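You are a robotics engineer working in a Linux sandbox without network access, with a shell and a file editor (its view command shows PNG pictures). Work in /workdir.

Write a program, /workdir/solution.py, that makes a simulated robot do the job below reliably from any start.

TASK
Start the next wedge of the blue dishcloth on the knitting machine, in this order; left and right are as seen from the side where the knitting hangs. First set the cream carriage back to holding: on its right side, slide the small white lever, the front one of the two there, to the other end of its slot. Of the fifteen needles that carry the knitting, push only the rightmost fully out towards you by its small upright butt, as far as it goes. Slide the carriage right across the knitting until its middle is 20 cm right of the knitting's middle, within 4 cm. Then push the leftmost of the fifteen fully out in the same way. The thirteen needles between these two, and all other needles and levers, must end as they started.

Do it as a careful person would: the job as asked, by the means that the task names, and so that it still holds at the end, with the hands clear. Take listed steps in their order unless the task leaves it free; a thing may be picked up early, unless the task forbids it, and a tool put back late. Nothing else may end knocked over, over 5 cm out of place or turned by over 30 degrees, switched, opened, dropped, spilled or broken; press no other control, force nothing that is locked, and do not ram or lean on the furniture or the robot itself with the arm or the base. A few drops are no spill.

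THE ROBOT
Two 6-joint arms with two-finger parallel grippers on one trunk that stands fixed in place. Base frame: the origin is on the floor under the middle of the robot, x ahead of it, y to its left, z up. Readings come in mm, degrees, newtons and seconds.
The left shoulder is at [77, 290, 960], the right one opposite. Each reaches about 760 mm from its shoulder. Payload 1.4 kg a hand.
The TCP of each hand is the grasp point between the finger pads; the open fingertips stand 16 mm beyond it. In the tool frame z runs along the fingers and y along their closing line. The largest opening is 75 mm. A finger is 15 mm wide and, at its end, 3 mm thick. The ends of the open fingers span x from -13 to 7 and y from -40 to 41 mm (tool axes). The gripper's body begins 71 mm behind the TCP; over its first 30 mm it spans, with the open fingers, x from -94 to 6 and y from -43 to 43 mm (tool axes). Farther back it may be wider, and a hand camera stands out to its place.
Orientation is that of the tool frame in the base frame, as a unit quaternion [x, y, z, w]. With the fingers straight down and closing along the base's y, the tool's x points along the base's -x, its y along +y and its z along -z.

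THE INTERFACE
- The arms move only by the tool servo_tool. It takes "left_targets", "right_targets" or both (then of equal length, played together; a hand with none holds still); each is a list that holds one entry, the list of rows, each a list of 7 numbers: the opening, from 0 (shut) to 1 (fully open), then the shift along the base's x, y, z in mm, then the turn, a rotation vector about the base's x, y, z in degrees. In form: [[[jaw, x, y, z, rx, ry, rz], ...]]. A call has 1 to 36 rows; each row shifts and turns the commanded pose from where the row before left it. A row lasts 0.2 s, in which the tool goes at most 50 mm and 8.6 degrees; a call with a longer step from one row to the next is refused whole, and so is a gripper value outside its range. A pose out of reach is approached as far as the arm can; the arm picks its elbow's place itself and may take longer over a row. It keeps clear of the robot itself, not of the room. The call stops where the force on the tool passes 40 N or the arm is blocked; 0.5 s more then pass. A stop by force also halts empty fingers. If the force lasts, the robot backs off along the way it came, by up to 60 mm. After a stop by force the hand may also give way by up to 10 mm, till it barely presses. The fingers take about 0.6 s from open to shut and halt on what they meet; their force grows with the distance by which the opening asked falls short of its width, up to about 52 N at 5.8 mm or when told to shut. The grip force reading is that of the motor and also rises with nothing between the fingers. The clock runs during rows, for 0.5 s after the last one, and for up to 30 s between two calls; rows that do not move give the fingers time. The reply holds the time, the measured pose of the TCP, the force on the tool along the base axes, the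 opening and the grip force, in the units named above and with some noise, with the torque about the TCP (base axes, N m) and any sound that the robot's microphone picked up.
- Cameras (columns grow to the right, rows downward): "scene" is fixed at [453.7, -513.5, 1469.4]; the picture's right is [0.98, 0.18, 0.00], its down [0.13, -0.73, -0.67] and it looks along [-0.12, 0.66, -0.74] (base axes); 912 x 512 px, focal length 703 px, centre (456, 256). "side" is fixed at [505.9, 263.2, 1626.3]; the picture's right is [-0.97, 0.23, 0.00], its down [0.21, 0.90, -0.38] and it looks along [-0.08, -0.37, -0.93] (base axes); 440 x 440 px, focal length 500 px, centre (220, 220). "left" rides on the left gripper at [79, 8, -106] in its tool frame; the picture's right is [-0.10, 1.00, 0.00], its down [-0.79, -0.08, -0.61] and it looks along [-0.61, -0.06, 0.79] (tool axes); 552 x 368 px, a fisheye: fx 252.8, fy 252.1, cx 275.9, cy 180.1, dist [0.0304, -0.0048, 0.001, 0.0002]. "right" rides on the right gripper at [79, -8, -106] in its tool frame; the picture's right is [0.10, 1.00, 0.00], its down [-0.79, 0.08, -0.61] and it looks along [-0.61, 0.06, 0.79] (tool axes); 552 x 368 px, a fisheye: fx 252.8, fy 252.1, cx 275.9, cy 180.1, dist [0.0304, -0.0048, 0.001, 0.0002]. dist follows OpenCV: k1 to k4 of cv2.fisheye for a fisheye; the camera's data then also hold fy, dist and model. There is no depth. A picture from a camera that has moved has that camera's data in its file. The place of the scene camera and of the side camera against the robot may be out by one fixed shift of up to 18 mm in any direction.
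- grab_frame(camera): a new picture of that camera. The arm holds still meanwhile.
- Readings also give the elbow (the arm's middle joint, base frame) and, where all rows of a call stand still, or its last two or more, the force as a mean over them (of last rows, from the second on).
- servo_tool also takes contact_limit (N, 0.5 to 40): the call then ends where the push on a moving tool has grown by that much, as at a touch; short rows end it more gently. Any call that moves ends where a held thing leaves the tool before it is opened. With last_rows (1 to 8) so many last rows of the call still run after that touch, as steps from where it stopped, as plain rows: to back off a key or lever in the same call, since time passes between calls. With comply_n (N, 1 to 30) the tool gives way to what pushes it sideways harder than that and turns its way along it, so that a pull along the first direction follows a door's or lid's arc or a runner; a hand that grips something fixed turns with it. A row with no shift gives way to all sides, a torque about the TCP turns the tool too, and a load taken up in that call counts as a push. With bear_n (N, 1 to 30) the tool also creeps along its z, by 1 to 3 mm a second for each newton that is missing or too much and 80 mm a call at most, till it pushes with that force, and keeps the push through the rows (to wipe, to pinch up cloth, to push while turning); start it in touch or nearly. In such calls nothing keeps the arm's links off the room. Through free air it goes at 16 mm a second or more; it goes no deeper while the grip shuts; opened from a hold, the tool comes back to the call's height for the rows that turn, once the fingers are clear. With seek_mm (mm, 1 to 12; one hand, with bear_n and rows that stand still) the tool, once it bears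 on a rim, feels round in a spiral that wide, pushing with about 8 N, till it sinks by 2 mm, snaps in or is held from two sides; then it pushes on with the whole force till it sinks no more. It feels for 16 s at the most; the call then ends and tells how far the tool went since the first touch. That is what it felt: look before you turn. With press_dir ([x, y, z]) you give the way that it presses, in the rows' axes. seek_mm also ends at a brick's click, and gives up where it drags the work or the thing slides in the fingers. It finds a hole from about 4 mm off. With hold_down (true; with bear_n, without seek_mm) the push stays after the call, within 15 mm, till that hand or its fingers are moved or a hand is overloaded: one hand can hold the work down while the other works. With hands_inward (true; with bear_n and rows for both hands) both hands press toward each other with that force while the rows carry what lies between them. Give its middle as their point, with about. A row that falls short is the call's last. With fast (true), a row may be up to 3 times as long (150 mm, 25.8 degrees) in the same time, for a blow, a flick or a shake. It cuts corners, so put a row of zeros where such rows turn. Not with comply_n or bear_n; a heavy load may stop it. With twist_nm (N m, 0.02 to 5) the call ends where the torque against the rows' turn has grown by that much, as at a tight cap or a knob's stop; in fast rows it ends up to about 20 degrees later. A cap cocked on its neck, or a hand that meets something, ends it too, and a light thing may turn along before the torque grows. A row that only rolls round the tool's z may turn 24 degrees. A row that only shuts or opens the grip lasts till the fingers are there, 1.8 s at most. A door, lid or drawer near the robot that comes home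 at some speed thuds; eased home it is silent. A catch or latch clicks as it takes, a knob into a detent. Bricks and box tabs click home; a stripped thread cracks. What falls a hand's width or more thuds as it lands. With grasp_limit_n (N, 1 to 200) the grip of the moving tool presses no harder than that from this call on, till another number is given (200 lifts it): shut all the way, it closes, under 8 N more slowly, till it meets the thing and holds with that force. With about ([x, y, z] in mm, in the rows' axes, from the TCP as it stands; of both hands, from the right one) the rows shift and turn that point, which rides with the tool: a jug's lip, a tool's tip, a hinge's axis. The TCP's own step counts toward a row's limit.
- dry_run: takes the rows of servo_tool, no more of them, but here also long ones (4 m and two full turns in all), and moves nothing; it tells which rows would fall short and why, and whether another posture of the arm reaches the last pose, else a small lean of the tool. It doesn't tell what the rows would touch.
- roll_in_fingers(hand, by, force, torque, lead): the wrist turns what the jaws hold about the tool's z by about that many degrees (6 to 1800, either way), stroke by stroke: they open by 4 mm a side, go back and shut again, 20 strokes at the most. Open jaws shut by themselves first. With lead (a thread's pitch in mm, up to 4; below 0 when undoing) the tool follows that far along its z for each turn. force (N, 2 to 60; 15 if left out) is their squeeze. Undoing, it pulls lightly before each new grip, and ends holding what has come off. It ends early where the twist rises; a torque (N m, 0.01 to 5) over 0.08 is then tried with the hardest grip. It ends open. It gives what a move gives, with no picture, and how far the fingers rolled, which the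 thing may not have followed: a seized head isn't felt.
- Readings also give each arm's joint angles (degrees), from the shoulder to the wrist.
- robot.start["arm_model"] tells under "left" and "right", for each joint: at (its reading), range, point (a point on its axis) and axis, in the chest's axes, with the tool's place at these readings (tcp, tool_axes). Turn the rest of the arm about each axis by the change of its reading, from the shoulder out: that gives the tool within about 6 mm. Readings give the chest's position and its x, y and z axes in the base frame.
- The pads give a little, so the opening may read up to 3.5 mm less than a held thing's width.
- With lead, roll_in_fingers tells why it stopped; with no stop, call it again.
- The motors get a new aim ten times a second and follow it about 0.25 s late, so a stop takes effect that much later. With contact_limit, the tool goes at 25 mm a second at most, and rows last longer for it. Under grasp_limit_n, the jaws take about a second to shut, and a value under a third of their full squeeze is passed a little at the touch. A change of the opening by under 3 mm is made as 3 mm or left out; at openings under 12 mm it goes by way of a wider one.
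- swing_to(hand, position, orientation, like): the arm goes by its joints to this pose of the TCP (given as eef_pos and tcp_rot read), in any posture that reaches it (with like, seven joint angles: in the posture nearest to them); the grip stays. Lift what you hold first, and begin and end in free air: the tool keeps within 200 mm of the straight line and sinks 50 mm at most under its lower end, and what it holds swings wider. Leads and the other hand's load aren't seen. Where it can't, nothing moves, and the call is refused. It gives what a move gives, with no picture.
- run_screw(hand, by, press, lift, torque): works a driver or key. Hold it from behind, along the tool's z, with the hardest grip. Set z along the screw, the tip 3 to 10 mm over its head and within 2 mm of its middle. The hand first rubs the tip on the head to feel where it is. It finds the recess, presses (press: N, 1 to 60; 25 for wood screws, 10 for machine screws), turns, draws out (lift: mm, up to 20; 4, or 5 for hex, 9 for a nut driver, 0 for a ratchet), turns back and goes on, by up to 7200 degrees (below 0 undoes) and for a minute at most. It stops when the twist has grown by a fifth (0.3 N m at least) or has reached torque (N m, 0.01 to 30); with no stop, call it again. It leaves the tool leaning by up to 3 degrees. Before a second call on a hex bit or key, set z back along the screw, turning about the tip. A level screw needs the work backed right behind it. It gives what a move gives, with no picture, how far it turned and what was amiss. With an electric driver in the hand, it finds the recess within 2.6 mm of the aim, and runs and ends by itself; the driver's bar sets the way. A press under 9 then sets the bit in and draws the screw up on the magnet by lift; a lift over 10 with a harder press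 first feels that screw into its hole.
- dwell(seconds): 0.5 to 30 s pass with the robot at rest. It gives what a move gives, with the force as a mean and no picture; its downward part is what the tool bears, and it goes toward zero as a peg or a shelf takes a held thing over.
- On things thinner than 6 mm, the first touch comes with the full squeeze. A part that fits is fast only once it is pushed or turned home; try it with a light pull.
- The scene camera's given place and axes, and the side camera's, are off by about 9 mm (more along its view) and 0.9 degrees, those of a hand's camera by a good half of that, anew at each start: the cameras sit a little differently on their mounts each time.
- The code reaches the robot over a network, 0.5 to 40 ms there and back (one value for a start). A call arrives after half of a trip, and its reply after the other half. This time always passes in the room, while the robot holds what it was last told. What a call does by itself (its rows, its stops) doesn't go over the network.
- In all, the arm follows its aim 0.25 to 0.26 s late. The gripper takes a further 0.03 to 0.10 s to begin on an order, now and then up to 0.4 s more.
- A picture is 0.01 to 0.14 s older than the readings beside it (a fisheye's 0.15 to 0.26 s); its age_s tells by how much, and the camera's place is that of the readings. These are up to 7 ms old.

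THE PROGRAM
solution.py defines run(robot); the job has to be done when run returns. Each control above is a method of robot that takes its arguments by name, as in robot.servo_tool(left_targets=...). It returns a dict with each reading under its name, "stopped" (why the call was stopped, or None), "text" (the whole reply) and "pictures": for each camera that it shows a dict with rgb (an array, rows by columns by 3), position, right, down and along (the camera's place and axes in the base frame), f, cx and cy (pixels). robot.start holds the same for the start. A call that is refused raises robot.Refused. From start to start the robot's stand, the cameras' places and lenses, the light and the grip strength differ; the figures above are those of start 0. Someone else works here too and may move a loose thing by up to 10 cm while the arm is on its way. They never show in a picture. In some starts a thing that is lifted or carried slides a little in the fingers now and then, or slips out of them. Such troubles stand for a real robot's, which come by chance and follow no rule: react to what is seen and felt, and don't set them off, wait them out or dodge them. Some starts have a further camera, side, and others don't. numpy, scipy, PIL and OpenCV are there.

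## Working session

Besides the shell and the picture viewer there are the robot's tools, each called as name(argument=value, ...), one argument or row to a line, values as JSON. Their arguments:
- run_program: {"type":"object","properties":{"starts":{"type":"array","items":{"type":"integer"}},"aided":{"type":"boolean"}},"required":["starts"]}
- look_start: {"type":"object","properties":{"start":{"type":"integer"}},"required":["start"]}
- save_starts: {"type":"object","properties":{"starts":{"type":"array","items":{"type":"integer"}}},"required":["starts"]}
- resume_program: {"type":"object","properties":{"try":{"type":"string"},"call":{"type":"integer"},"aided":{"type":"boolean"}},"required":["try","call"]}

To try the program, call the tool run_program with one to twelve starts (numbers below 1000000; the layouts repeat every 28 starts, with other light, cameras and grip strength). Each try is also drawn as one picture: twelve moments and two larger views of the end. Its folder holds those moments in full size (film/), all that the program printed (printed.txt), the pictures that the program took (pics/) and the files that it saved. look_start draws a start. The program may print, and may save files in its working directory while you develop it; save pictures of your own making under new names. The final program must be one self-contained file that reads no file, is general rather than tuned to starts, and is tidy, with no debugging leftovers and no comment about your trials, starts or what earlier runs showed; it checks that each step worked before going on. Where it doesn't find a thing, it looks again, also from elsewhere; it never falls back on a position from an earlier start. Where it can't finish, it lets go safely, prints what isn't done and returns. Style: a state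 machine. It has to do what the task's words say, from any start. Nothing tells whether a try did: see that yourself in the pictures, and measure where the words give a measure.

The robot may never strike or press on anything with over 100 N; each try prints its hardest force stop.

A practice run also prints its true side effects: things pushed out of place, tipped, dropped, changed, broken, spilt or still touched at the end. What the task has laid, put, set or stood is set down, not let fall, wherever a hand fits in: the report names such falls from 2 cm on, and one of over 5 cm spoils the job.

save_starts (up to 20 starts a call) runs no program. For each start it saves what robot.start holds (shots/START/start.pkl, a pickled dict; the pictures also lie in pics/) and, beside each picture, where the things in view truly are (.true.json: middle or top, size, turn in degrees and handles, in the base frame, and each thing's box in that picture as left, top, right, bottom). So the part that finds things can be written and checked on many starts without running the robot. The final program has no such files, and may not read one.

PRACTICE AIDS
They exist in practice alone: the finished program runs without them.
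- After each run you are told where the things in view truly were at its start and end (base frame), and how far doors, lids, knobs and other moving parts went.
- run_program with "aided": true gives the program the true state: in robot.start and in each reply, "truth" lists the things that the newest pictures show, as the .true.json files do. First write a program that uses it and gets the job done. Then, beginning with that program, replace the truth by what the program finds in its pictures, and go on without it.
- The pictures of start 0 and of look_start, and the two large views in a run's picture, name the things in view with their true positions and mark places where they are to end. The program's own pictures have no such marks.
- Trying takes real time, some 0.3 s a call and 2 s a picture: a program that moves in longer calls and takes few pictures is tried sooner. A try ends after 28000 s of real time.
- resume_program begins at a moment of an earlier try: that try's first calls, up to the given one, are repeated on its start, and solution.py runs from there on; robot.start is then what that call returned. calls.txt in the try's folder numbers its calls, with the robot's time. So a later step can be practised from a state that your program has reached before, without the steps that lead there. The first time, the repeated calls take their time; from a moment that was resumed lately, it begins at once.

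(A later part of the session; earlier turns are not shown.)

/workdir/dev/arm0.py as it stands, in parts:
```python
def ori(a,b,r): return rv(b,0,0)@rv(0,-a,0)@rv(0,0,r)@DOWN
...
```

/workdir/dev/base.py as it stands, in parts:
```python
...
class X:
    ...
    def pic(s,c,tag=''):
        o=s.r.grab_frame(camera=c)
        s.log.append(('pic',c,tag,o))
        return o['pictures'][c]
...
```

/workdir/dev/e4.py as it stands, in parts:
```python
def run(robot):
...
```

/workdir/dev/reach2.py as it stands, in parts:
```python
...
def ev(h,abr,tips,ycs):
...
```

View /workdir/view/a.png

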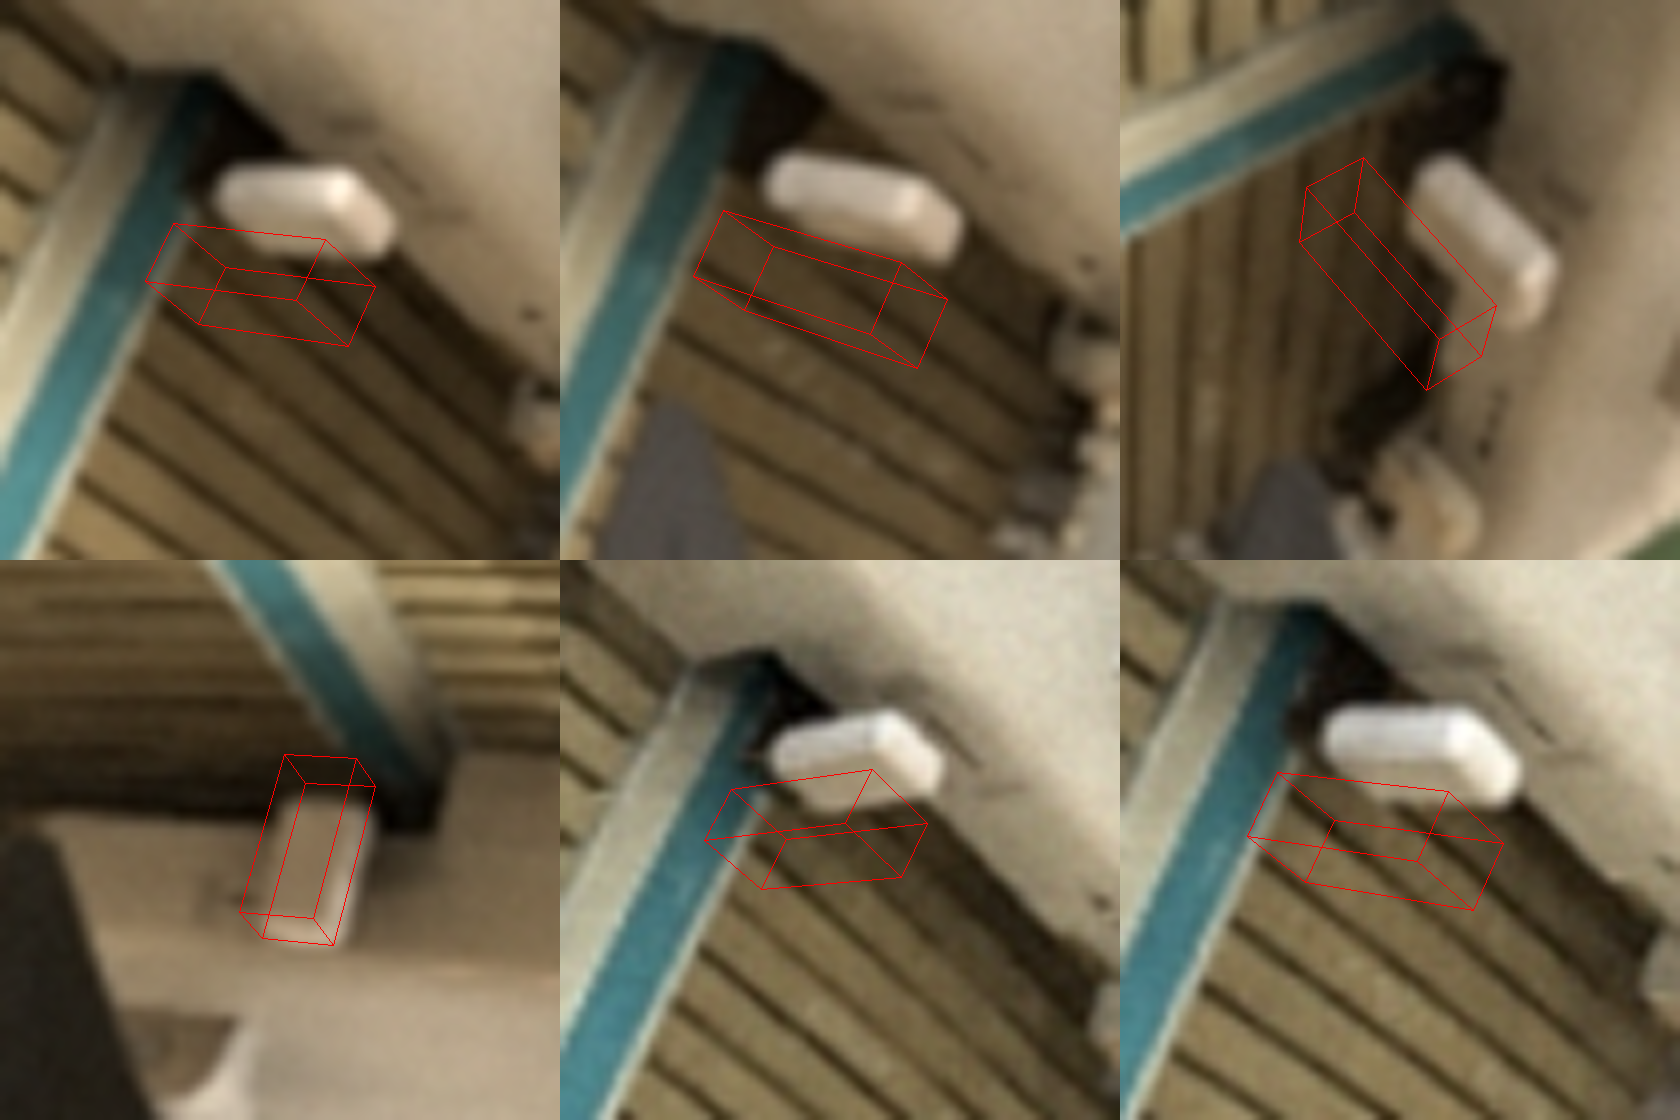

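```bash
mkdir -p /workdir/src; cd /workdir; cat > src/a_head.py <<'E'
"""Starts the next wedge on the knitting machine: hold lever, right needle, carriage, left needle.

All work is done with shut fingers and steered by the hand cameras. The needle bed is the ruler: its
slots and its teal strip give a camera's pose, and the outline of the fingers gives the fingertip.

Machine frame (mm): the origin is on the bed, under the butt of the rightmost working needle;
x points to the back, y to the left, z up.
Finger frame: the tool's axes, with the origin at the corner of the fingertip that the camera sees.
"""
import cv2
import numpy as np
from scipy import ndimage
from scipy.optimize import least_squares
from scipy.spatial.transform import Rotation

# The make of the machine.
PITCH = 6.5
NEEDLES = 15
STRIP_X, STRIP_Z = -56.7, 1.3
BUTT_RADIUS, BUTT_HEIGHT = 2.65, 7.4
BUTT_REST_X, BUTT_OUT_X = 22.2, -47.8
LEVER_FRONT_X, LEVER_BACK_X = -59.0, -46.0
LEVER_HALF, LEVER_Z = np.array([4.5, 2.2, 7.5]), 21.5
CARRIAGE_HALF = 99.0
LEVER_TO_MIDDLE = 105.0

# The make of the hand.
FINGERTIP = np.array([7.0, 0.0, 16.0])
FINGER_DEPTHS, FINGER_WIDTHS = [0.0, 27.0, 62.0], [1.64, 6.35, 20.8]
FINGER_BREADTH, FINGER_FLARE = 17.3, 0.67
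HALF_OPEN = 37.5


class Trouble(Exception):
    """A step can't be carried on."""


def turn(vector):
    return Rotation.from_rotvec(np.array(vector, float), degrees=True).as_matrix()


def turn_vector(matrix):
    return Rotation.from_matrix(matrix).as_rotvec(degrees=True)


def grid(xs, ys, z):
    """Points of a level plane: y runs down the rows, x along them."""
    return np.stack(np.broadcast_arrays(xs[None, :], ys[:, None], z), -1)


E
cat > src/b_vision.py <<'E'
# ------------------------------------------------------------------------------------------- seeing

class View:
    """A fisheye picture with a pose of its camera; `axes` holds right, down and along as rows."""

    def __init__(self, picture, axes, position, mount=None):
        self.picture, self.axes, self.position, self.mount = picture, axes, position, mount
        self.rgb = picture["rgb"].astype(np.float32)

    def moved(self, step, about=None):
        about = self.position if about is None else about
        rotation = turn(step[3:])
        position = rotation @ (self.position - about) + about + step[:3]
        return View(self.picture, self.axes @ rotation.T, position, self.mount)

    def project(self, points):
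        lens = self.picture
        local = (np.asarray(points, float) - self.position) @ self.axes.T
        radius = np.hypot(local[..., 0], local[..., 1]) + 1e-9
        angle = np.arctan2(radius, local[..., 2])
        bent = angle * np.polyval([*lens["dist"][::-1], 1.0], angle ** 2)
        return local[..., :2] * (bent / radius)[..., None] * [lens["f"], lens["fy"]] + [lens["cx"], lens["cy"]]

    def sample(self, points):
        return read_pixels(self.rgb, self.project(points))

    def shows(self, points):
        """Which points are in the picture and not behind the shut fingers."""
        rows, columns = self.rgb.shape[:2]
        pixels = self.project(points)
        inside = np.all((pixels > 2) & (pixels < [columns - 3, rows - 3]), -1)
        inside &= np.linalg.norm(pixels - [columns / 2, rows / 2], axis=-1) < 0.47 * columns
        if self.mount is None:
            return inside
        axes, position = self.mount
        rays = (np.asarray(points, float) - self.position) @ self.axes.T @ axes
        hits = position + rays * (position[0] / np.maximum(-rays[..., :1], 1e-6))
        width = np.interp(-hits[..., 2], FINGER_DEPTHS + [63.0], FINGER_WIDTHS + [50.0])
        return inside & ((hits[..., 2] > 3) | (abs(hits[..., 1]) > width + 2))


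def read_pixels(image, pixels):
    where = [pixels[..., 1], pixels[..., 0]]
    if image.ndim == 2:
        return ndimage.map_coordinates(image, where, order=1, mode="nearest")
    return np.stack([read_pixels(image[..., channel], pixels) for channel in range(3)], -1)


def tealness(rgb):
    log = np.log(rgb + 10)
    return (log[..., 1] + log[..., 2]) / 2 - log[..., 0]


def paleness(rgb):
    """Low on the tan bed, higher on white and teal parts, whatever the shade."""
    log = np.log(rgb + 10)
    return log[..., 2] - (log[..., 0] + log[..., 1]) / 2


def finger_outline(half_gap):
    """Points of the fingers' outline, with a direction along it and one out of it."""
    outline = []
    for side in (-1, 1):
        for depth in np.r_[np.linspace(2.5, 25, 10), np.linspace(30, 58, 12)]:
            width, wider = np.interp([depth, depth + 1], FINGER_DEPTHS, FINGER_WIDTHS)
            outline.append([[0, side * (half_gap + width), -depth], [0, side * (wider - width), -1], [0, side, 0]])
        for depth in np.linspace(3, 42, 14) if half_gap else []:
            back = -FINGER_BREADTH - FINGER_FLARE * depth
            outline.append([[back, side * half_gap, -depth], [FINGER_FLARE, 0, 1], [0, -side, 0]])
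    for y in [] if half_gap else np.linspace(-0.6, 0.6, 5):
        outline.append([[0, y, 0], [0, 1, 0], [0, 0, 1]])
    return np.array(outline, float).transpose(1, 0, 2)


def fit_mount(view, shut_pictures, open_pictures):
    """The camera's pose in the finger frame, from a guess `view`; None if the outline doesn't fit."""
    greys = [np.max([p["rgb"].mean(2) for p in pictures], 0) for pictures in (shut_pictures, open_pictures)]
    outlines = [finger_outline(0), finger_outline(HALF_OPEN)]
    points, along, outward = np.concatenate(outlines, 1)
    count = outlines[0].shape[1]
    pixels = view.project(points)
    tangents = view.project(points + 0.1 * along) - pixels
    normals = tangents[:, ::-1] * [-1, 1] / np.linalg.norm(tangents, axis=1)[:, None]
    normals *= np.sign(((view.project(points + 0.1 * outward) - pixels) * normals).sum(1))[:, None]

    def across(images, pixels, offsets):
        spots = pixels[..., None, :] + normals[:, None] * np.asarray(offsets)[:, None]
        return np.concatenate([read_pixels(images[0], spots[..., :count, :, :]),
                               read_pixels(images[1], spots[..., count:, :, :])], -2)

    sideways = np.arange(-18, 18.1, 1.5)
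    shifts = np.stack(np.meshgrid(sideways, sideways, np.arange(-30, 30.1, 2.5)), -1).reshape(-1, 3) @ view.axes
    logs = [np.log(ndimage.gaussian_filter(grey, 1) + 10) for grey in greys]
    contrast = np.diff(across(logs, view.project(points - shifts[:, None]), [-3, 3]))
    step = np.r_[shifts[np.clip(contrast, -0.5, 0.5).sum((1, 2)).argmax()], 0, 0, 0]

    for reach in (4, 3, 2, 2):
        offsets = np.arange(-reach - 2, reach + 2.01, 0.25)
        pixels = view.moved(step).project(points)
        profiles = across(greys, pixels, offsets)
        slopes = ndimage.gaussian_filter1d(profiles, 2.5, axis=1, order=1)
        peaks = offsets[8 + (slopes / (profiles + 30))[:, 8:-8].argmax(1)]
        weights = np.clip(slopes, 0, None) ** 2 * (abs(offsets - peaks[:, None]) <= 2) + 1e-9
        edges = pixels + normals * (weights @ offsets / weights.sum(1))[:, None]
        clear = weights.max(1) > 1

        def misses(step):
            return ((view.moved(step).project(points) - edges) * normals).sum(1)

        def costs(step):
            return np.r_[np.arcsinh(misses(step) / 0.3) * clear, step[:3] / 8, step[3:] / 0.4]

        step = least_squares(costs, step, max_nfev=10).x
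    good = clear & (abs(misses(step)) < 0.8)
    if min(good[:count].mean(), good[count:].mean()) < 0.7:
        return None
    view = view.moved(step)
    return view.axes, view.position


def strip_ridge(rgb, half):
    """How much more teal each pixel is than those `half` columns to both sides of it."""
    teal = ndimage.uniform_filter1d(tealness(rgb), half | 1, axis=1)
    ridge = teal - np.maximum(np.roll(teal, half, 1), np.roll(teal, -half, 1))
    ridge[:, :half] = ridge[:, -half:] = 0
    return ridge


def find_bed(view):
    """From a view in the base frame, a rough one in the machine's, apart from its y; or None."""
    drop = 250.0
    xs, ys = np.arange(0, 520.0), np.arange(-130, 130.0, 0.5)
    plane = grid(xs, ys, -drop) + view.position
    rgb, shown = view.sample(plane), view.shows(plane)
    ridge = (np.clip(strip_ridge(rgb, 7), 0, 0.25) * shown)[::4]
    lines = []
    for slope in np.arange(-0.25, 0.251, 0.01):
        shifted = [np.roll(row, -round(slope * y)) for row, y in zip(ridge, ys[::4])]
        votes = np.mean(shifted, 0)
        lines.append((votes.max(), xs[votes.argmax()], slope))
    strength, x, slope = max(lines)
    if strength < 0.04:
        return None
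    band = grid(x + np.arange(12, 40.0), ys, -drop) + view.position
    band[..., 0] += slope * ys[:, None]
    grey = np.log(view.sample(band).mean(2) + 10)
    ripple = (grey - ndimage.gaussian_filter1d(grey, 8, axis=0)) * view.shows(band) * np.exp(-(ys / 40) ** 2)[:, None]
    periods = np.geomspace(3.8, 12, 120)
    power = abs(np.exp(2j * np.pi * ys / periods[:, None]) @ ripple).sum(1)
    scale = PITCH / periods[power.argmax()]
    position = np.array([STRIP_X - x * scale, view.position[1], drop * scale])
    return View(view.picture, view.axes, position, view.mount).moved([0, 0, 0, 0, 0, np.degrees(slope)])


def slot_phase(view, xs, ys):
    """The phase of the slots' ripple over a part of the bed, and where it can be trusted."""
    points = grid(xs, ys, 0.0)
    shown = view.shows(points).astype(float)
    grey = np.log(view.sample(points)[..., :2].mean(2) + 8)
    level = ndimage.gaussian_filter1d(grey * shown, 6, axis=0) / (ndimage.gaussian_filter1d(shown, 6, axis=0) + 1e-6)
    ripple = (level - grey) * shown

    def smooth(values):
        return ndimage.gaussian_filter(values, (10, 2.5), mode="constant")

    wave = smooth(ripple * np.exp(-2j * np.pi * ys / PITCH)[:, None])
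    regular = abs(wave) > 0.35 * np.sqrt(smooth(ripple ** 2) * smooth(shown) + 1e-5)
    return points, wave, regular & (smooth(shown) > 0.6 * smooth(np.ones_like(shown))) & (shown > 0)


def strip_points(view, ys, reach):
    """Points on the middle line of the teal strip, as they fall on its plane."""
    xs = STRIP_X + np.arange(-reach - 7, reach + 7.01, 0.25)
    plane = grid(xs, ys, STRIP_Z)
    rgb = view.sample(plane)
    ridge = strip_ridge(rgb, 26) * ndimage.minimum_filter1d(view.shows(plane), 45, axis=1)
    slopes = ndimage.gaussian_filter1d(rgb[..., 0], 2, axis=1, order=1)
    points = []
    for y, row, slope in zip(ys, ridge, slopes):
        middle = row.argmax()
        if row[middle] > 0.15:
            near, far = np.s_[middle - 24:middle - 5], np.s_[middle + 6:middle + 25]
            edges = [np.average(xs[part], weights=np.clip(sign * slope[part], 1e-3, None) ** 3)
                     for part, sign in ((near, -1), (far, 1))]
            points.append([np.mean(edges), y, STRIP_Z])
    return np.reshape(points, (-1, 3))


def plane_motion(view, points, about):
    """How the spots where pixels fall on a level plane move with the six motions of the camera."""
    rays = points - view.position
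    moves = [np.broadcast_to(axis, points.shape) for axis in np.eye(3)]
    moves += [np.radians(np.cross(axis, points - about)) for axis in np.eye(3)]
    return np.stack([move - rays * (move[..., 2:] / rays[..., 2:]) for move in moves], -1)


def fit_bed(view, y, tilt_doubt):
    """Fits the camera's pose to the slots and the strip around `y`, up to whole pitches; or None."""
    about, per_radian = np.array([-30.0, y, 0.0]), PITCH / (2 * np.pi)
    guess = view
    for stage in range(9):
        span, rough = min(110, 50 + 15 * stage), stage < 3
        points, wave, trusted = slot_phase(view, np.arange(-48, -4.0), y + np.arange(-span, span, 0.5))
        motion = plane_motion(view, points, about)[..., 1, :]
        if rough:
            pairs = (np.s_[:-8:4, ::3], np.s_[8::4, ::3]), (np.s_[::4, :-4:3], np.s_[::4, 4::3])
            terms = [((motion[b] - motion[a]) / 0.12, np.angle(wave[b] * wave[a].conj()) * per_radian / 0.12,
                      trusted[a] & trusted[b]) for a, b in pairs]
        else:
            part = np.s_[::8, ::4]
            mean = np.angle((wave / (abs(wave) + 1e-9))[trusted].sum())
            phase = np.angle(wave[part] * np.exp(-1j * mean)) + mean
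            terms = [(motion[part] / 0.15, phase * per_radian / 0.15, trusted[part])]
        strip = strip_points(view, y + np.arange(-span - 20, span + 20, 4.0), 25 if stage < 2 else 5)
        noise = 1.0 if rough else 0.15
        matrix = np.vstack([m[use] for m, _, use in terms] + [plane_motion(view, strip, about)[:, 0] / noise])
        wanted = np.concatenate([w[use] for _, w, use in terms] + [(STRIP_X - strip[:, 0]) / noise])
        if len(strip) < 8 or len(wanted) - len(strip) < 30:
            return None
        prior = np.r_[np.full(3, 0.01), np.full(3, 10 / tilt_doubt ** 2)]
        back = np.r_[0, 0, 0, turn_vector(guess.axes.T @ view.axes)]
        weights = np.ones(len(wanted))
        for _ in range(6):
            step = np.linalg.solve((matrix.T * weights) @ matrix + np.diag(prior),
                                   (matrix.T * weights) @ wanted + prior * back)
            misses = wanted - matrix @ step
            weights = 1 / (1 + (misses / 1.5) ** 2) ** 2
        view = view.moved(step, about)
    fits = abs(misses) < 2.5
    return view if min(fits[:-len(strip)].mean(), fits[-len(strip):].mean()) > 0.6 else None


E
cat > dev/off.py <<'E'
import pickle,glob,time,sys
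exec(open('src/a_head.py').read());exec(open('src/b_vision.py').read())
np.set_printoptions(precision=2,suppress=True,linewidth=220)
def load(run):
    L=pickle.load(open(f'runs/{run}/log.pkl','rb'));out=[];last=None
    for e in L:
        if e[0]=='rows':last=e[4]
        elif e[0]=='pic' and e[1] in('left','right'):
            h=e[1];out.append(dict(h=h,tag=e[2],pic=e[3]['pictures'][h],w=last[h+'_width'],p=np.array(last[h+'_eef_pos']),R=Rotation.from_quat(last[h+'_tcp_rot']).as_matrix()))
    return out
OS=[np.array([620,-46.75,795]),np.array([570,3.25,795]),np.array([570,-46.75,795])]
def Oof(run): return OS[int(run.split('start')[1])%28%3]
RUNS=[f'006_start{s}' for s in(2,3,9,12,15,17)]
def rawview(pic):
    A=Rotation.from_matrix([pic['right'],pic['down'],pic['along']]).as_matrix()
    return View(pic,A,np.array(pic['position'],float))
def nominal(d):
    v=rawview(d['pic'])
    return View(d['pic'],v.axes@d['R'],(v.position-d['p'])@d['R']-FINGERTIP)
E
cat > dev/t1.py <<'E'
exec(open('dev/off.py').read())
OUT={}
for r in RUNS:
    D=load(r);O=Oof(r);M={}
    for h in('right','left'):
        sh=[d for d in D if d['h']==h and d['w']<5];op=[d for d in D if d['h']==h and d['w']>70]
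        t=time.time();n=nominal(sh[0]);M[h]=m=fit_mount(n,[d['pic'] for d in sh[:2]],[d['pic'] for d in op[1:3]])
        print(r,h,None if m is None else (m[1]-n.position,m[0]@-m[1]),round(time.time()-t,2))
    t=time.time();v=rawview(D[0]['pic']);f=find_bed(v);print('  coarse',f.position-(v.position-O)+[0,-O[1],0],turn_vector(f.axes.T@v.axes),round(time.time()-t,2))
    g=fit_bed(f,f.position[1]-30,5);print('  fine',None if g is None else (g.position-(v.position-O)+[0,-O[1],0],turn_vector(g.axes.T@v.axes)))
    for i,d in enumerate(D):
        v=rawview(d['pic']);v.position=v.position-O
        if d['w']<5:v.mount=M[d['h']]
        t=time.time();g=fit_bed(v,(d['p']-O)[1],5)
        print('    ',i,d['h'],d['tag'],None if g is None else (g.position-v.position,turn_vector(g.axes.T@v.axes)),round(time.time()-t,2))
        OUT[r,i]=None if g is None else (g.axes,g.position,g.mount)
pickle.dump(OUT,open('dev/t1.pkl','wb'))
E
python dev/t1.py | sed 's/array//g'
```

```text
006_start2 right (([2.67, 5.19, 2.31]), ([ -5.82, -14.72, 139.98])) 0.87
006_start2 left (([-2.33, -0.41,  6.28]), ([ -0.13, -14.15, 135.33])) 0.63
  coarse [-5.39  0.   -5.42] [-0.   -0.    7.45] 0.2
  fine (([-6.81, 27.17, -7.77]), ([-3.93, -0.64,  4.32]))
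     0 right far (([-6.75, -0.1 , -7.64]), ([-3.92, -0.61,  4.33])) 0.21
     1 right open (([-5.05,  9.66, -6.69]), ([-4.29,  0.24,  4.2 ])) 0.2
     2 right open (([-3.74,  6.37, -6.35]), ([-4.11,  0.23,  4.05])) 0.21
     3 right shut (([-4.52,  7.08, -7.2 ]), ([-4.31, -0.06,  3.95])) 0.22
     4 right shut (([-3.93,  6.83, -7.04]), ([-4.26,  0.13,  4.03])) 0.22
     5 right lever (([-2.45,  5.51, -8.35]), ([-4.41, -2.15,  2.12])) 0.22
     6 right lever (([-1.47,  4.62, -7.44]), ([-4.38, -1.64,  2.42])) 0.21
     7 right lever (([-3.5 ,  4.07, -7.52]), ([-4.35, -1.74,  2.65])) 0.21
     8 left far (([ 2.87, -7.15,  4.79]), ([-1.49,  1.5 ,  3.06])) 0.2
     9 left open (([-1.57, -9.47,  2.99]), ([-1.  ,  0.57,  3.71])) 0.2
     10 left shut (([ 2.37, -5.71,  6.96]), ([-1.72,  2.14,  3.05])) 0.21
     11 left shut None 0.02
     12 left shut (([ 6.37, -3.36,  2.08]), ([-1.1 , -0.37,  4.27])) 0.21
     13 left open (([ 5.81, -3.37,  1.93]), ([-1.06, -0.59,  4.29])) 0.21
006_start3 right (([-4.  ,  5.1 ,  9.76]), ([ -3.24, -14.04, 130.77])) 0.77
006_start3 left (([-0.84,  0.29, -2.02]), ([ -3.08, -19.56, 143.26])) 0.6
  coarse [  0.3    0.   -27.27] [-0.    0.   -0.57] 0.2
  fine (([ 13.83,   3.42, -10.38]), ([-0.33,  3.62, -0.85]))
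     0 right far None 0.02
     1 right open (([13.91,  4.79, -9.62]), ([-0.28,  3.65, -0.93])) 0.22
     2 right open (([ 15.42,   0.63, -10.47]), ([-0.34,  3.76, -1.06])) 0.22
     3 right shut (([ 15.9 ,   1.02, -10.63]), ([-0.47,  3.86, -1.19])) 0.23
     4 right shut (([ 16.18,   0.33, -10.83]), ([-0.42,  3.9 , -1.04])) 0.25
     5 right lever (([19.09,  3.61, -9.37]), ([-0.81,  4.04, -0.72])) 0.27
     6 right lever (([ 18.6 ,   3.24, -11.37]), ([-1.29,  3.77, -0.71])) 0.26
     7 right lever (([ 17.99,   3.58, -14.52]), ([-1.4 ,  2.94, -0.83])) 0.25
     8 left far (([-4.41, -1.15, -1.3 ]), ([ 2.04,  0.07, -0.75])) 0.24
     9 left open (([-4.42, -4.98, -0.73]), ([ 1.88,  0.38, -0.53])) 0.25
     10 left shut (([-5.17, -0.46, -1.82]), ([ 2.14,  0.14, -0.15])) 0.25
     11 left shut None 0.02
     12 left shut (([-4.5 , -3.85,  0.15]), ([ 2.29,  1.71, -1.  ])) 0.26
     13 left open (([-4.6 , -3.16,  0.03]), ([ 1.97,  1.78, -1.11])) 0.25
006_start9 right (([-6.17, -2.36, -1.62]), ([  3.37, -22.99, 138.2 ])) 0.91
006_start9 left (([-9.23, -0.46,  9.73]), ([ -0.94, -17.25, 128.3 ])) 0.72
  coarse [-6.8   0.   11.58] [-0.    0.    1.72] 0.22
  fine (([-12.42,   2.14,   4.28]), ([-0.3 , -1.66,  1.04]))
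     0 right far (([-12.96,  -5.83,   3.49]), ([-0.28, -1.82,  1.07])) 0.25
     1 right open (([-9.68,  2.8 ,  3.86]), ([-0.9 , -1.37,  0.37])) 0.24
     2 right open (([-8.71, -0.87,  4.11]), ([-0.75, -1.28,  0.28])) 0.25
     3 right shut (([-9.21, -0.03,  3.16]), ([-0.91, -1.5 ,  0.16])) 0.26
     4 right shut (([-9.08, -0.69,  3.86]), ([-0.79, -1.3 ,  0.23])) 0.26
     5 right lever (([-7.37,  3.07, -0.16]), ([-0.53, -1.83, -0.04])) 0.27
     6 right lever (([-6.83,  2.68, -0.52]), ([-0.56, -1.31,  0.14])) 0.26
     7 right lever (([-3.63,  0.01,  2.41]), ([-0.11,  0.15,  0.73])) 0.26
     8 left far (([  3.79,  -1.52, -16.78]), ([ 2.86, -1.46, -1.92])) 0.25
     9 left open (([  8.17,   2.98, -11.08]), ([ 2.45,  0.08, -1.81])) 0.24
     10 left shut (([  8.59,   1.27, -13.62]), ([ 2.65, -0.46, -1.47])) 0.24
     11 left shut None 0.04
     12 left shut (([  1.53,  -5.52, -14.01]), ([ 2.57,  1.26, -2.35])) 0.26
     13 left open (([  1.65,  -5.03, -14.47]), ([ 2.41,  1.48, -2.39])) 0.24
006_start12 right (([-17.28,   3.61,  13.84]), ([ -1.11, -20.88, 120.33])) 0.88
006_start12 left (([ 5.07, -0.08, -0.58]), ([ -0.57, -13.5 , 144.71])) 0.58
  coarse [  1.01   0.   -28.54] [-0.    0.    2.29] 0.15
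  fine (([ 12.3 ,  12.19, -17.61]), ([-1.36,  2.62,  1.11]))
     0 right far (([ 11.37,  -1.84, -19.07]), ([-1.4 ,  2.32,  1.09])) 0.16
     1 right open None 0.16
     2 right open (([ 15.78,   0.79, -15.49]), ([-1.43,  3.23,  0.77])) 0.22
     3 right shut (([ 15.9 ,   1.41, -16.15]), ([-1.68,  3.22,  0.78])) 0.26
     4 right shut (([ 16.5 ,   0.46, -16.14]), ([-1.56,  3.36,  0.92])) 0.2
     5 right lever (([ 25.04,   6.84, -16.33]), ([-2.05,  2.38,  0.7 ])) 0.16
     6 right lever (([ 24.33,   7.35, -18.38]), ([-2.61,  2.13,  0.7 ])) 0.16
     7 right lever (([ 24.53,   7.2 , -19.6 ]), ([-2.89,  1.76,  0.58])) 0.16
     8 left far (([-4.7 ,  3.41,  1.82]), ([-1.11,  2.  ,  0.41])) 0.15
     9 left open (([-2.5 , -0.09,  5.22]), ([-1.12,  3.09,  0.49])) 0.16
     10 left shut (([-3.17, -1.06,  4.32]), ([-0.95,  3.01,  0.74])) 0.17
     11 left shut None 0.01
     12 left shut (([ 0.27, -3.49,  4.08]), ([0.12, 1.78, 0.54])) 0.18
     13 left open (([ 0.59, -4.16,  0.63]), ([-0.1 ,  2.79,  0.9 ])) 0.17
006_start15 right (([-3.69,  4.04,  6.87]), ([ -3.59, -14.42, 132.76])) 0.86
006_start15 left (([1.38, 1.12, 4.19]), ([ -1.83, -12.05, 138.27])) 0.69
  coarse [  0.83   0.   -20.08] [ 0.   -0.    2.29] 0.21
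  fine (([  8.27,  19.25, -11.8 ]), ([-2.22,  1.89, -0.14]))
     0 right far (([  9.84,  12.5 , -10.21]), ([-2.34,  2.28, -0.25])) 0.2
     1 right open (([ 8.56, 10.04, -9.7 ]), ([-2.44,  2.48, -0.01])) 0.16
     2 right open (([10.44,  6.81, -9.22]), ([-2.4 ,  2.86, -0.2 ])) 0.17
     3 right shut (([ 9.99,  7.68, -9.94]), ([-2.6 ,  2.58, -0.31])) 0.21
     4 right shut (([10.07,  7.07, -9.87]), ([-2.54,  2.51, -0.21])) 0.24
     5 right lever (([13.29, 10.08, -8.14]), ([-2.52,  2.18, -0.83])) 0.23
     6 right lever (([12.44, 10.42, -9.65]), ([-2.87,  1.81, -0.79])) 0.23
     7 right lever (([ 10.03,   9.98, -15.17]), ([-2.87,  0.01, -1.04])) 0.16
     8 left far None 0.01
     9 left open (([6.76, 0.68, 3.08]), ([-2.87,  5.91,  2.05])) 0.16
     10 left shut (([8.83, 2.46, 5.09]), ([-2.91,  6.84,  1.79])) 0.16
     11 left shut None 0.01
     12 left shut (([12.43,  1.32, -5.01]), ([-1.04,  6.11,  2.93])) 0.17
     13 left open (([11.8 , -2.43, -4.9 ]), ([-1.59,  6.21,  2.8 ])) 0.18
006_start17 right (([-4.26, -6.83,  8.56]), ([  8.04, -13.8 , 131.6 ])) 0.72
006_start17 left (([ 1.  ,  2.1 , -2.73]), ([ -1.87, -16.67, 144.21])) 0.53
  coarse [-4.5  0.  -9.3] [-0.    0.   -1.72] 0.16
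  fine (([-2.99,  6.23, -8.96]), ([-0.32,  0.03, -2.19]))
     0 right far (([-3.48, 12.12, -9.85]), ([-0.42, -0.14, -2.25])) 0.19
     1 right open (([-1.41,  6.83, -8.69]), ([-0.65,  0.5 , -2.33])) 0.19
     2 right open (([-0.15,  4.22, -8.81]), ([-0.59,  0.61, -2.52])) 0.18
     3 right shut (([-0.7 ,  4.74, -9.3 ]), ([-0.69,  0.41, -2.54])) 0.2
     4 right shut (([-0.11,  4.26, -8.96]), ([-0.61,  0.64, -2.5 ])) 0.25
     5 right lever (([ 2.3 ,  6.53, -9.18]), ([-0.18,  1.26, -2.39])) 0.23
     6 right lever (([ 1.92,  6.27, -9.75]), ([-0.38,  1.32, -2.37])) 0.24
     7 right lever (([  1.26,   6.28, -11.49]), ([-0.4 ,  0.8 , -2.41])) 0.24
     8 left far (([-1.97,  5.09, -1.65]), ([ 2.16,  2.08, -2.64])) 0.23
     9 left open (([0.03, 0.57, 1.45]), ([ 2.17,  3.35, -2.25])) 0.23
     10 left shut (([-0.2 , -0.41,  0.41]), ([ 2.41,  3.29, -1.89])) 0.24
     11 left shut None 0.02
     12 left shut (([-1.04, -5.23, -3.66]), ([ 2.69,  4.74, -2.35])) 0.24
     13 left open (([-1.94, -4.14, -3.73]), ([ 2.45,  4.55, -2.56])) 0.23
```

```bash
cd /workdir; cat > dev/t2.py <<'E'
exec(open('dev/off.py').read())
OUT=pickle.load(open('dev/t1.pkl','rb'))
np.set_printoptions(linewidth=250)
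def feats(v,ks):
    ys=ks*PITCH
    disc=np.array([[0,0,0],[1.2,0,0],[-1.2,0,0],[0,1.2,0],[0,-1.2,0]])
    def at(x,z): return v.sample(grid(np.array([x]),ys,z)+disc).mean(1)
    bed=v.sample(grid(np.arange(-30,-10,2.),ys+PITCH/2,0.)).mean(1)
    ok=v.shows(grid(np.array([-30,0.]),ys,3.)).all(1)
    f=lambda a:' '.join('%3d'%(100*x) if o else '  .' for x,o in zip(a,ok))
    print('  top ',f(paleness(at(0,7.4))-paleness(bed)))
    print('  mid ',f(paleness(at(-1,4.5))-paleness(bed)))
    print('  t0  ',f(tealness(at(0,7.4))-tealness(bed)))
    print('  t22 ',f(tealness(at(22.2,7.4))-tealness(bed)))
for r in RUNS:
    D=load(r)
    for i in(0,4):
        if OUT[r,i] is None:continue
        print(r,i);feats(View(D[i]['pic'],*OUT[r,i]),np.arange(-10,22))
E
python dev/t2.py
```

```text
006_start2 0
  top   -1   0  -5 -10  -6  -3  -7 -10 -10  18  15  19  17  17  20  17  18  23  18  37  43  36  40  40   .   .   .   .   .   .   .   .
  mid   -6  -6  -6  -9  -5  -5  -9  -8  -7  22  19  24  20  16  20  23  22  22  20  31  32  27  29  29   .   .   .   .   .   .   .   .
  t0     0   0  -4  -8  -4  -2  -5  -7  -7  12  11  13  12  12  14  11  12  16  12  37  43  36  40  41   .   .   .   .   .   .   .   .
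  t22   36  38  39  36  39  37  34  37  33  18  16  16  16  14  17  17  16  17  16  18  17  16  15  14   .   .   .   .   .   .   .   .
006_start2 4
  top    .   .   .   .   .   .  -3  -4  -2  -5  23  24  20  22  19  23  21  22  21  17  55   .   .   .   .   .   .   .   .   .   .   .
  mid    .   .   .   .   .   .  -2  -3  -2  -6  27  24  23  26  25  28  28  29  26  21  40   .   .   .   .   .   .   .   .   .   .   .
  t0     .   .   .   .   .   .  -4  -4  -3  -5  16  17  15  17  14  17  16  17  15  11  59   .   .   .   .   .   .   .   .   .   .   .
  t22    .   .   .   .   .   .  47  50  52  45  20  19  19  20  19  22  23  23  20  17  19   .   .   .   .   .   .   .   .   .   .   .
006_start3 4
  top    .   .   .   .   .   .   7   0   0  -1  -5  19  19  18  22  15  21  20  20  20   .   .   .   .   .   .   .   .   .   .   .   .
  mid    .   .   .   .   .   .   4   1   0  -1  -7  26  26  25  28  24  29  27  27  26   .   .   .   .   .   .   .   .   .   .   .   .
  t0     .   .   .   .   .   .   5   0   0  -2  -4  13  13  12  16  10  14  13  12  13   .   .   .   .   .   .   .   .   .   .   .   .
  t22    .   .   .   .   .   .  56  56  61  48  46  23  21  22  22  19  23  19  21  20   .   .   .   .   .   .   .   .   .   .   .   .
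006_start9 0
  top   -2  -3  -3  -1  -5  -1  -3  -2  -3  -7  17  15  16  14  18  19  18  19  17  18  34  38  38  35  32   3   0   .   .   .   .   .
  mid   -4  -4  -2  -2  -6  -2  -3  -3  -4  -8  18  17  18  19  20  21  20  20  19  20  30  31  32  30  26   1  -1   .   .   .   .   .
  t0    -2  -2  -2  -1  -4  -1  -2  -2  -2  -5  12  10  10  10  13  13  12  14  11  12  32  36  35  33  30   2   0   .   .   .   .   .
  t22   26  28  28  30  25  28  29  29  30  25  18  16  16  16  16  18  17  18  18  15  17  18  17  16  16  29  31   .   .   .   .   .
006_start9 4
  top    .   .   6  -3   0  -5   0  -2   0   0  -4  19  16  15  19  11  15  17  20  21   .   .   .   .   .   .   .   .   .   .   .   .
  mid    .   .   0  -2  -1  -5   1  -2   0   0  -7  21  23  22  24  17  23  24  25  26   .   .   .   .   .   .   .   .   .   .   .   .
  t0     .   .   4  -3  -2  -5  -1  -3  -1   0  -5  12  10  10  13   7   9  12  13  14   .   .   .   .   .   .   .   .   .   .   .   .
  t22    .   .  28  25  27  40  41  41  53  46  46  18  19  17  19  17  21  21  19  19   .   .   .   .   .   .   .   .   .   .   .   .
006_start12 0
  top   -4  -3  -1  -3  -6  -2  -9  -3  -5  -1  -5  -8  22  19  18  22  17  17  19  21  21  19  41  42  39  37  34   0   .   .   .   .
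  mid   -5  -5  -3  -4  -3  -5 -14  -5  -8  -7  -5  -9  27  25  24  28  24  24  26  26  25  27  34  33  33  31  27   1   .   .   .   .
  t0    -2  -3  -2  -2  -4  -2  -7  -3  -4  -2  -3  -6  16  12  12  16  10  11  11  14  14  14  41  40  39  36  35   0   .   .   .   .
  t22   18  16  35  33  39  36  33  37  36  40  36  36  20  18  18  20  16  18  19  18  18  18  19  18  19  18  16  34   .   .   .   .
006_start12 4
  top    .   .   .   .   .   .   .   .   .   2   0   0  -4  21  17  15  17  10  17  17   .   .   .   .   .   .   .   .   .   .   .   .
  mid    .   .   .   .   .   .   .   .   .   0   0   0  -3  31  30  29  29  25  28  29   .   .   .   .   .   .   .   .   .   .   .   .
  t0     .   .   .   .   .   .   .   .   .   1   0   0  -3  13  10   9  12   6  11  10   .   .   .   .   .   .   .   .   .   .   .   .
  t22    .   .   .   .   .   .   .   .   .  53  51  51  55  25  23  22  24  20  24  24   .   .   .   .   .   .   .   .   .   .   .   .
006_start15 0
  top   -1  -6  -4  -4  -3  -7  -9  -6  -5  -9  -9  -7  21  19  22  18  11  19  22  21  24  19  39  38  39  34  31   .   .   .   .   .
  mid   -6 -10  -4  -5  -4  -7 -10  -7  -4 -10  -8  -7  20  22  23  17  17  24  22  23  23  21  32  32  34  30  28   .   .   .   .   .
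  t0     0  -4  -2  -2  -2  -4  -7  -4  -4  -6  -7  -5  17  15  19  17   8  15  18  17  19  15  38  36  37  34  30   .   .   .   .   .
  t22   19  19  28  34  33  33  28  32  36  34  35  32  20  19  20  21  19  25  23  23  22  21  22  20  20  18  16   .   .   .   .   .
006_start15 4
  top    .   .   .   .   .   .   . -11  -4  -2  -5  27  23  17  12   9  12  12  14  15   .   .   .   .   .   .   .   .   .   .   .   .
  mid    .   .   .   .   .   .   . -11  -5  -3  -6  23  25  21  17  15  20  15  17  18   .   .   .   .   .   .   .   .   .   .   .   .
  t0     .   .   .   .   .   .   . -10  -4  -2  -4  24  20  14  10   7   9   8   9  10   .   .   .   .   .   .   .   .   .   .   .   .
  t22    .   .   .   .   .   .   .  32  41  45  40  20  18  19  20  18  22  23  22  22   .   .   .   .   .   .   .   .   .   .   .   .
006_start17 0
  top    0  -5  -1  -2  -1  -3  -4   0  -4  -5  -6  -7  20  21  21  18  15  17  21  22  21  18  41   .   .   .   .   .   .   .   .   .
  mid   -3  -7  -2  -2  -1  -3  -6  -2  -3  -5  -7  -5  26  26  27  23  20  24  27  27  26  23  35   .   .   .   .   .   .   .   .   .
  t0     0  -3  -1  -1  -2  -2  -3   0  -3  -4  -6  -6  14  15  15  12  10  11  15  15  14  12  38   .   .   .   .   .   .   .   .   .
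  t22   16  15  32  33  34  34  32  33  34  35  36  30  18  18  16  17  15  17  18  18  19  16  19   .   .   .   .   .   .   .   .   .
006_start17 4
  top    8   0  -4   0   0  -4   6   1   0   0  -5  21  22  20  21  16  22  24  21  22   .   .   .   .   .   .   .   .   .   .   .   .
  mid   -5  -2  -1   0   0  -3  11   0   0   0  -5  30  30  30  31  26  30  31  30  29   .   .   .   .   .   .   .   .   .   .   .   .
  t0     6   0  -3  -2  -1  -4   5   0   0   0  -5  14  15  14  14  11  15  17  14  14   .   .   .   .   .   .   .   .   .   .   .   .
  t22   26  34  31  31  57  55  56  58  61  59  51  21  22  20  21  18  21  21  20  22   .   .   .   .   .   .   .   .   .   .   .   .
```

```bash
cd /workdir; cat > src/c_things.py <<'E'
def butt_profiles(view, slots, z):
    """For each slot, how much paler than the bed it is along x at height z; NaN where hidden."""
    xs = np.arange(-50, 12.01, 0.5)
    lines = np.stack([grid(xs, slots * PITCH + aside, z) for aside in (-0.9, 0.0, 0.9)])
    pale, shown = paleness(view.sample(lines).mean(0)), view.shows(lines).all(0)
    bed = [np.percentile(row[use], 40) if use.sum() > 40 else np.nan for row, use in zip(pale, shown)]
    return xs, np.where(shown, pale - np.array(bed)[:, None], np.nan)


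def count_slots(view, doubt):
    """Shifts a fitted view by whole pitches so that the forward butts stand in slots 0 to 14.

    `doubt` holds, for each shift that may be, its cost. Returns the view and how sure the choice is.
    """
    slots = np.arange(min(doubt) * -1 + NEEDLES + 4, -max(doubt) - 5, -1)
    xs, pale = butt_profiles(view, slots, BUTT_HEIGHT / 2)
    blobs = ndimage.uniform_filter1d(np.nan_to_num(pale), 11, axis=1)
    evidence = np.clip((blobs[:, xs < 3].max(1) - 0.11) / 0.06, -1, 1)
    evidence[np.isnan(pale[:, abs(xs) < 2]).any(1) & (evidence < 0)] = 0
    scores = sorted((evidence[(slots + shift >= 0) & (slots + shift < NEEDLES)].sum() - cost, shift)
                    for shift, cost in doubt.items())
    (second, _), (best, shift) = scores[-2:]
    return view.moved([0, shift * PITCH, 0, 0, 0, 0]), best - second if best > 4 else 0.0


def butt_places(view, slots):
    """The x of each slot's forward butt, from the far edge of its top; NaN where none is seen."""
    xs, pale = butt_profiles(view, np.asarray(slots), BUTT_HEIGHT - 0.5)
    places = np.full(len(pale), np.nan)
    for index, row in enumerate(pale):
        blobs = ndimage.uniform_filter1d(np.nan_to_num(row), 9)
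        peak = blobs[xs < 6].argmax()
        beyond = np.flatnonzero(~(ndimage.gaussian_filter1d(row, 1, radius=1)[peak:] > blobs[peak] / 2))
        if blobs[peak] > 0.08 and len(beyond) and not np.isnan(row[peak:peak + beyond[0] + 3]).any():
            places[index] = xs[peak + beyond[0]] - 0.25 - BUTT_RADIUS
    return places


def find_lever(view, y_from, y_to):
    """The middle of the white hold lever, or None."""
    places = grid(np.arange(LEVER_FRONT_X - 6, LEVER_BACK_X + 6.1, 0.5), np.arange(y_from, y_to, 0.5), LEVER_Z)
    body = np.array([[x, 0, z] for x in (-0.6, 0, 0.6) for z in (-0.7, -0.35, 0, 0.35, 0.7)]) * LEVER_HALF
    spots = places[..., None, :] + body
    blue = ndimage.gaussian_filter(view.rgb[..., 2], 0.6)

    def level(points):
        return np.log(read_pixels(blue, view.project(points)) + 20)

    inside = level(spots)
    right, left = level(spots + [0, -7, 0]).mean(-1), level(spots + [0, 6, 0]).mean(-1)
    below = level(spots[..., ::5, :] + [-4, 0, -7]).mean(-1)
    beyond = level(spots[..., 4::5, :] + [6, 0, 5]).mean(-1)
    score = inside.mean(-1) - inside.std(-1) - (2 * right + left + below + beyond) / 5
    score[~view.shows(spots).all(-1) | ~view.shows(places + [0, -7, 0])] = 0
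    best = np.unravel_index(score.argmax(), score.shape)
    view.score = score
    return places[best] if score[best] > 0.2 else None


E
cat > dev/t3.py <<'E'
exec(open('dev/off.py').read());exec(open('src/c_things.py').read())
OUT=pickle.load(open('dev/t1.pkl','rb'))
np.set_printoptions(linewidth=250,precision=1)
ims=[]
for r in RUNS:
    D=load(r)
    for i in range(8):
        if OUT[r,i] is None:continue
        v=View(D[i]['pic'],*OUT[r,i])
        w,sure=count_slots(v,{s:0 for s in range(-5,6)})
        print(r,i,round((w.position[1]-v.position[1])/6.5),round(sure,2),butt_places(w,np.arange(-2,17)) if i in(0,4) else '',end=' ')
        if i>=5:
            L=find_lever(v,100,260);sc=v.score;b=np.unravel_index(sc.argmax(),sc.shape);s2=sc.copy();s2[max(0,b[0]-10):b[0]+10]=0
            print(L,sc.max().round(2),s2.max().round(2),end='')
        print()
E
python dev/t3.py
```

```text
006_start2 0 1 1.43 [nan nan 0.6 1.1 0.6 1.1 0.6 1.1 0.1 0.6 1.1 0.6 1.1 1.6 1.1 1.1 1.1 nan nan] 
006_start2 1 0 0.81  
006_start2 2 0 0.74  
006_start2 3 0 1.0  
006_start2 4 0 0.9 [nan nan 0.1 0.6 0.1 0.1 0.1 0.1 0.1 0.1 0.1 0.1 0.1 0.1 nan nan nan nan nan] 
006_start2 5 0 1.0  [-58.  172.   21.5] 0.6 0.2
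006_start2 6 5 0.0  [-56.  171.5  21.5] 0.74 0.21
006_start2 7 5 0.0  [-55.  170.   21.5] 0.89 0.21
006_start3 1 -1 1.0  
006_start3 2 -1 1.0  
006_start3 3 -1 1.0  
006_start3 4 -1 1.0 [ nan  nan  0.1  0.1  0.1  0.1 -0.4 -0.4  0.1  0.1  0.1  0.1  nan  nan  nan  nan  nan  nan  nan] 
006_start3 5 -1 1.0  [-57.5 178.5  21.5] 0.53 0.21
006_start3 6 5 0.0  [-58.  177.5  21.5] 0.81 0.22
006_start3 7 5 0.0  [-56.5 177.5  21.5] 0.89 0.22
006_start9 0 0 1.29 [nan nan 2.6 1.6 1.6 0.6 2.1 1.6 2.1 2.6 2.1 1.6 2.6 3.1 2.6 3.1 3.1 nan nan] 
006_start9 1 -1 0.93  
006_start9 2 -1 0.73  
006_start9 3 -1 1.0  
006_start9 4 -1 0.73 [ nan  nan  0.1 -0.4 -0.4  0.1 -0.9 -1.9 -0.4  0.1  0.1 -0.4  0.1  nan  nan  nan  nan  nan  nan] 
006_start9 5 -2 1.0  [-57.  185.   21.5] 0.51 0.2
006_start9 6 5 0.0  [-55.5 185.   21.5] 0.63 0.22
006_start9 7 5 0.0  [-55.  184.   21.5] 0.71 0.18
006_start12 0 -2 1.37 [nan nan 1.6 0.6 0.6 1.6 0.6 0.1 0.1 1.1 1.1 0.1 1.6 2.1 2.1 2.1 1.6 nan nan] 
006_start12 2 -3 0.99  
006_start12 3 -3 1.0  
006_start12 4 -3 0.78 [ nan  nan -0.4 -0.9 -2.4 -0.9 -3.4 -0.9 -0.9 -0.4  nan  nan  nan  nan  nan  nan  nan  nan  nan] 
006_start12 5 -3 1.0  [-59.5 190.5  21.5] 0.5 0.25
006_start12 6 5 0.0  [-57.  192.   21.5] 0.68 0.3
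006_start12 7 5 0.0  [-56.  191.5  21.5] 0.86 0.28
006_start15 0 -2 1.67 [nan nan 1.6 1.1 1.1 1.1 0.1 0.6 1.1 0.6 1.1 0.1 1.6 1.6 1.1 1.1 0.6 nan nan] 
006_start15 1 1 0.13  
006_start15 2 -1 0.44  
006_start15 3 -1 0.74  
006_start15 4 -1 0.22 [  nan -26.9   0.1   0.1   0.1  -0.4  -0.9  -1.9  -0.9  -0.4  -0.4   0.1   nan   nan   nan   nan   nan   nan   nan] 
006_start15 5 -1 1.0  [-57.  178.5  21.5] 0.51 0.2
006_start15 6 5 0.0  [-59.5 174.5  21.5] 0.6 0.46
006_start15 7 5 0.0  [-56.5 176.   21.5] 0.76 0.24
006_start17 0 -2 1.0 [nan nan 1.1 1.1 0.6 0.6 0.1 0.1 1.1 1.1 1.1 0.6 2.1 1.6 nan nan nan nan nan] 
006_start17 1 -1 1.0  
006_start17 2 -1 1.0  
006_start17 3 -1 1.0  
006_start17 4 -1 1.0 [ nan  nan -0.4  0.1 -0.4 -0.4 -0.4  0.1  0.1 -0.4  0.1  0.1  nan  nan  nan  nan  nan  nan  nan] 
006_start17 5 -1 1.0  [-58.  178.5  21.5] 0.61 0.22
006_start17 6 5 0.0  [-57.5 177.5  21.5] 0.88 0.19
006_start17 7 5 0.0  [-56.5 176.5  21.5] 0.89 0.25
```

```bash
cd /workdir; cat > dev/reach3.py <<'E'
src=open('dev/reach2.py').read().split("if __name__")[0];exec(src)
TIP=np.array([7,0,16.])
def sh(r): return None if r is None else (' '.join(f'{k}:{v[0]}{v[1][0]}' for k,v in r[0].items()),r[1].astype(int).tolist())
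for abr in itertools.product((16,20,24),(5,10),(-78,)):
    print(abr,sh(ev('right',abr,[[12,2,1],[-45,2,1],[10,-10,40]],[273]*3)))
    print('   L',sh(ev('left',(abr[0],-abr[1],-abr[2]),[[12,89,1],[-45,89,1],[10,100,40]],[-155]*3)))
for abr in itertools.product((30,40),(25,32,40),(-45,-60)):
    R=ori(*abr);print(abr,round(np.degrees(np.arctan2(-R[0,0],R[1,0]))),sh(ev('right',abr,[[-77,172,24],[-48,172,24]],[273]*2)))
E
python dev/reach3.py
```

```text
(16, 5, -78) None
   L None
(16, 10, -78) None
   L None
(20, 5, -78) ('mast:83m yarn:131c car:120c handle:118c bed:17h counter:25h', [143, 43, 22, 25, 82, 10])
   L ('mast:18m yarn:91c car:100c handle:93c bed:17h counter:111h', [148, 42, 19, 23, 84, 15])
(20, 10, -78) ('mast:92h yarn:138c car:132c handle:129c bed:14h counter:25h', [144, 47, 34, 33, 85, 10])
   L ('mast:31m yarn:97c car:111c handle:105c bed:14h counter:113h', [150, 47, 33, 33, 84, 15])
(24, 5, -78) ('mast:87h yarn:133c car:117c handle:117c bed:16h counter:27h', [142, 52, 43, 39, 80, 10])
   L ('mast:27m yarn:93c car:96c handle:93c bed:16h counter:112h', [147, 51, 42, 39, 82, 14])
(24, 10, -78) ('mast:95h yarn:140c car:128c handle:128c bed:13h counter:27h', [144, 54, 49, 45, 84, 9])
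   L ('mast:39h yarn:99c car:107c handle:104c bed:13h counter:114h', [149, 53, 48, 44, 85, 14])
(30, 25, -45) 38 ('mast:55h yarn:39m car:15h handle:37h bed:35h counter:115h', [128, 53, 48, 61, 83, 23])
(30, 25, -60) 26 ('mast:70h yarn:24c car:15h handle:38h bed:31h counter:117h', [128, 56, 55, 66, 83, 8])
(30, 32, -45) 38 ('mast:56h yarn:51c car:17h handle:40h bed:31h counter:107h', [130, 56, 58, 72, 82, 21])
(30, 32, -60) 27 ('mast:73h yarn:34c car:17h handle:41h bed:26h counter:105h', [129, 57, 63, 76, 82, 6])
(30, 40, -45) 39 ('mast:59h yarn:62c car:18h handle:43h bed:24h counter:98h', [131, 57, 66, 78, 76, 18])
(30, 40, -60) 28 ('mast:76h yarn:46c car:18h handle:44h bed:9h counter:92h', [131, 58, 70, 75, 76, 3])
(40, 25, -45) 33 ('mast:77h yarn:39m car:14h handle:40h bed:32h counter:128h', [126, 59, 65, 79, 73, 22])
(40, 25, -60) 23 ('mast:91h yarn:33c car:13h handle:41h bed:30h counter:129h', [125, 61, 70, 82, 73, 7])
(40, 32, -45) 33 ('mast:78h yarn:56c car:15h handle:42h bed:31h counter:120h', [127, 60, 72, 76, 77, 20])
(40, 32, -60) 23 ('mast:93h yarn:39c car:15h handle:43h bed:22h counter:118h', [126, 61, 75, 73, 77, 4])
(40, 40, -45) 33 ('mast:81h yarn:63c car:16h handle:45h bed:22h counter:112h', [128, 60, 73, 66, 82, 16])
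(40, 40, -60) 24 ('mast:96h yarn:48c car:16h handle:46h bed:4h counter:105h', [127, 61, 71, 63, 81, 1])
```

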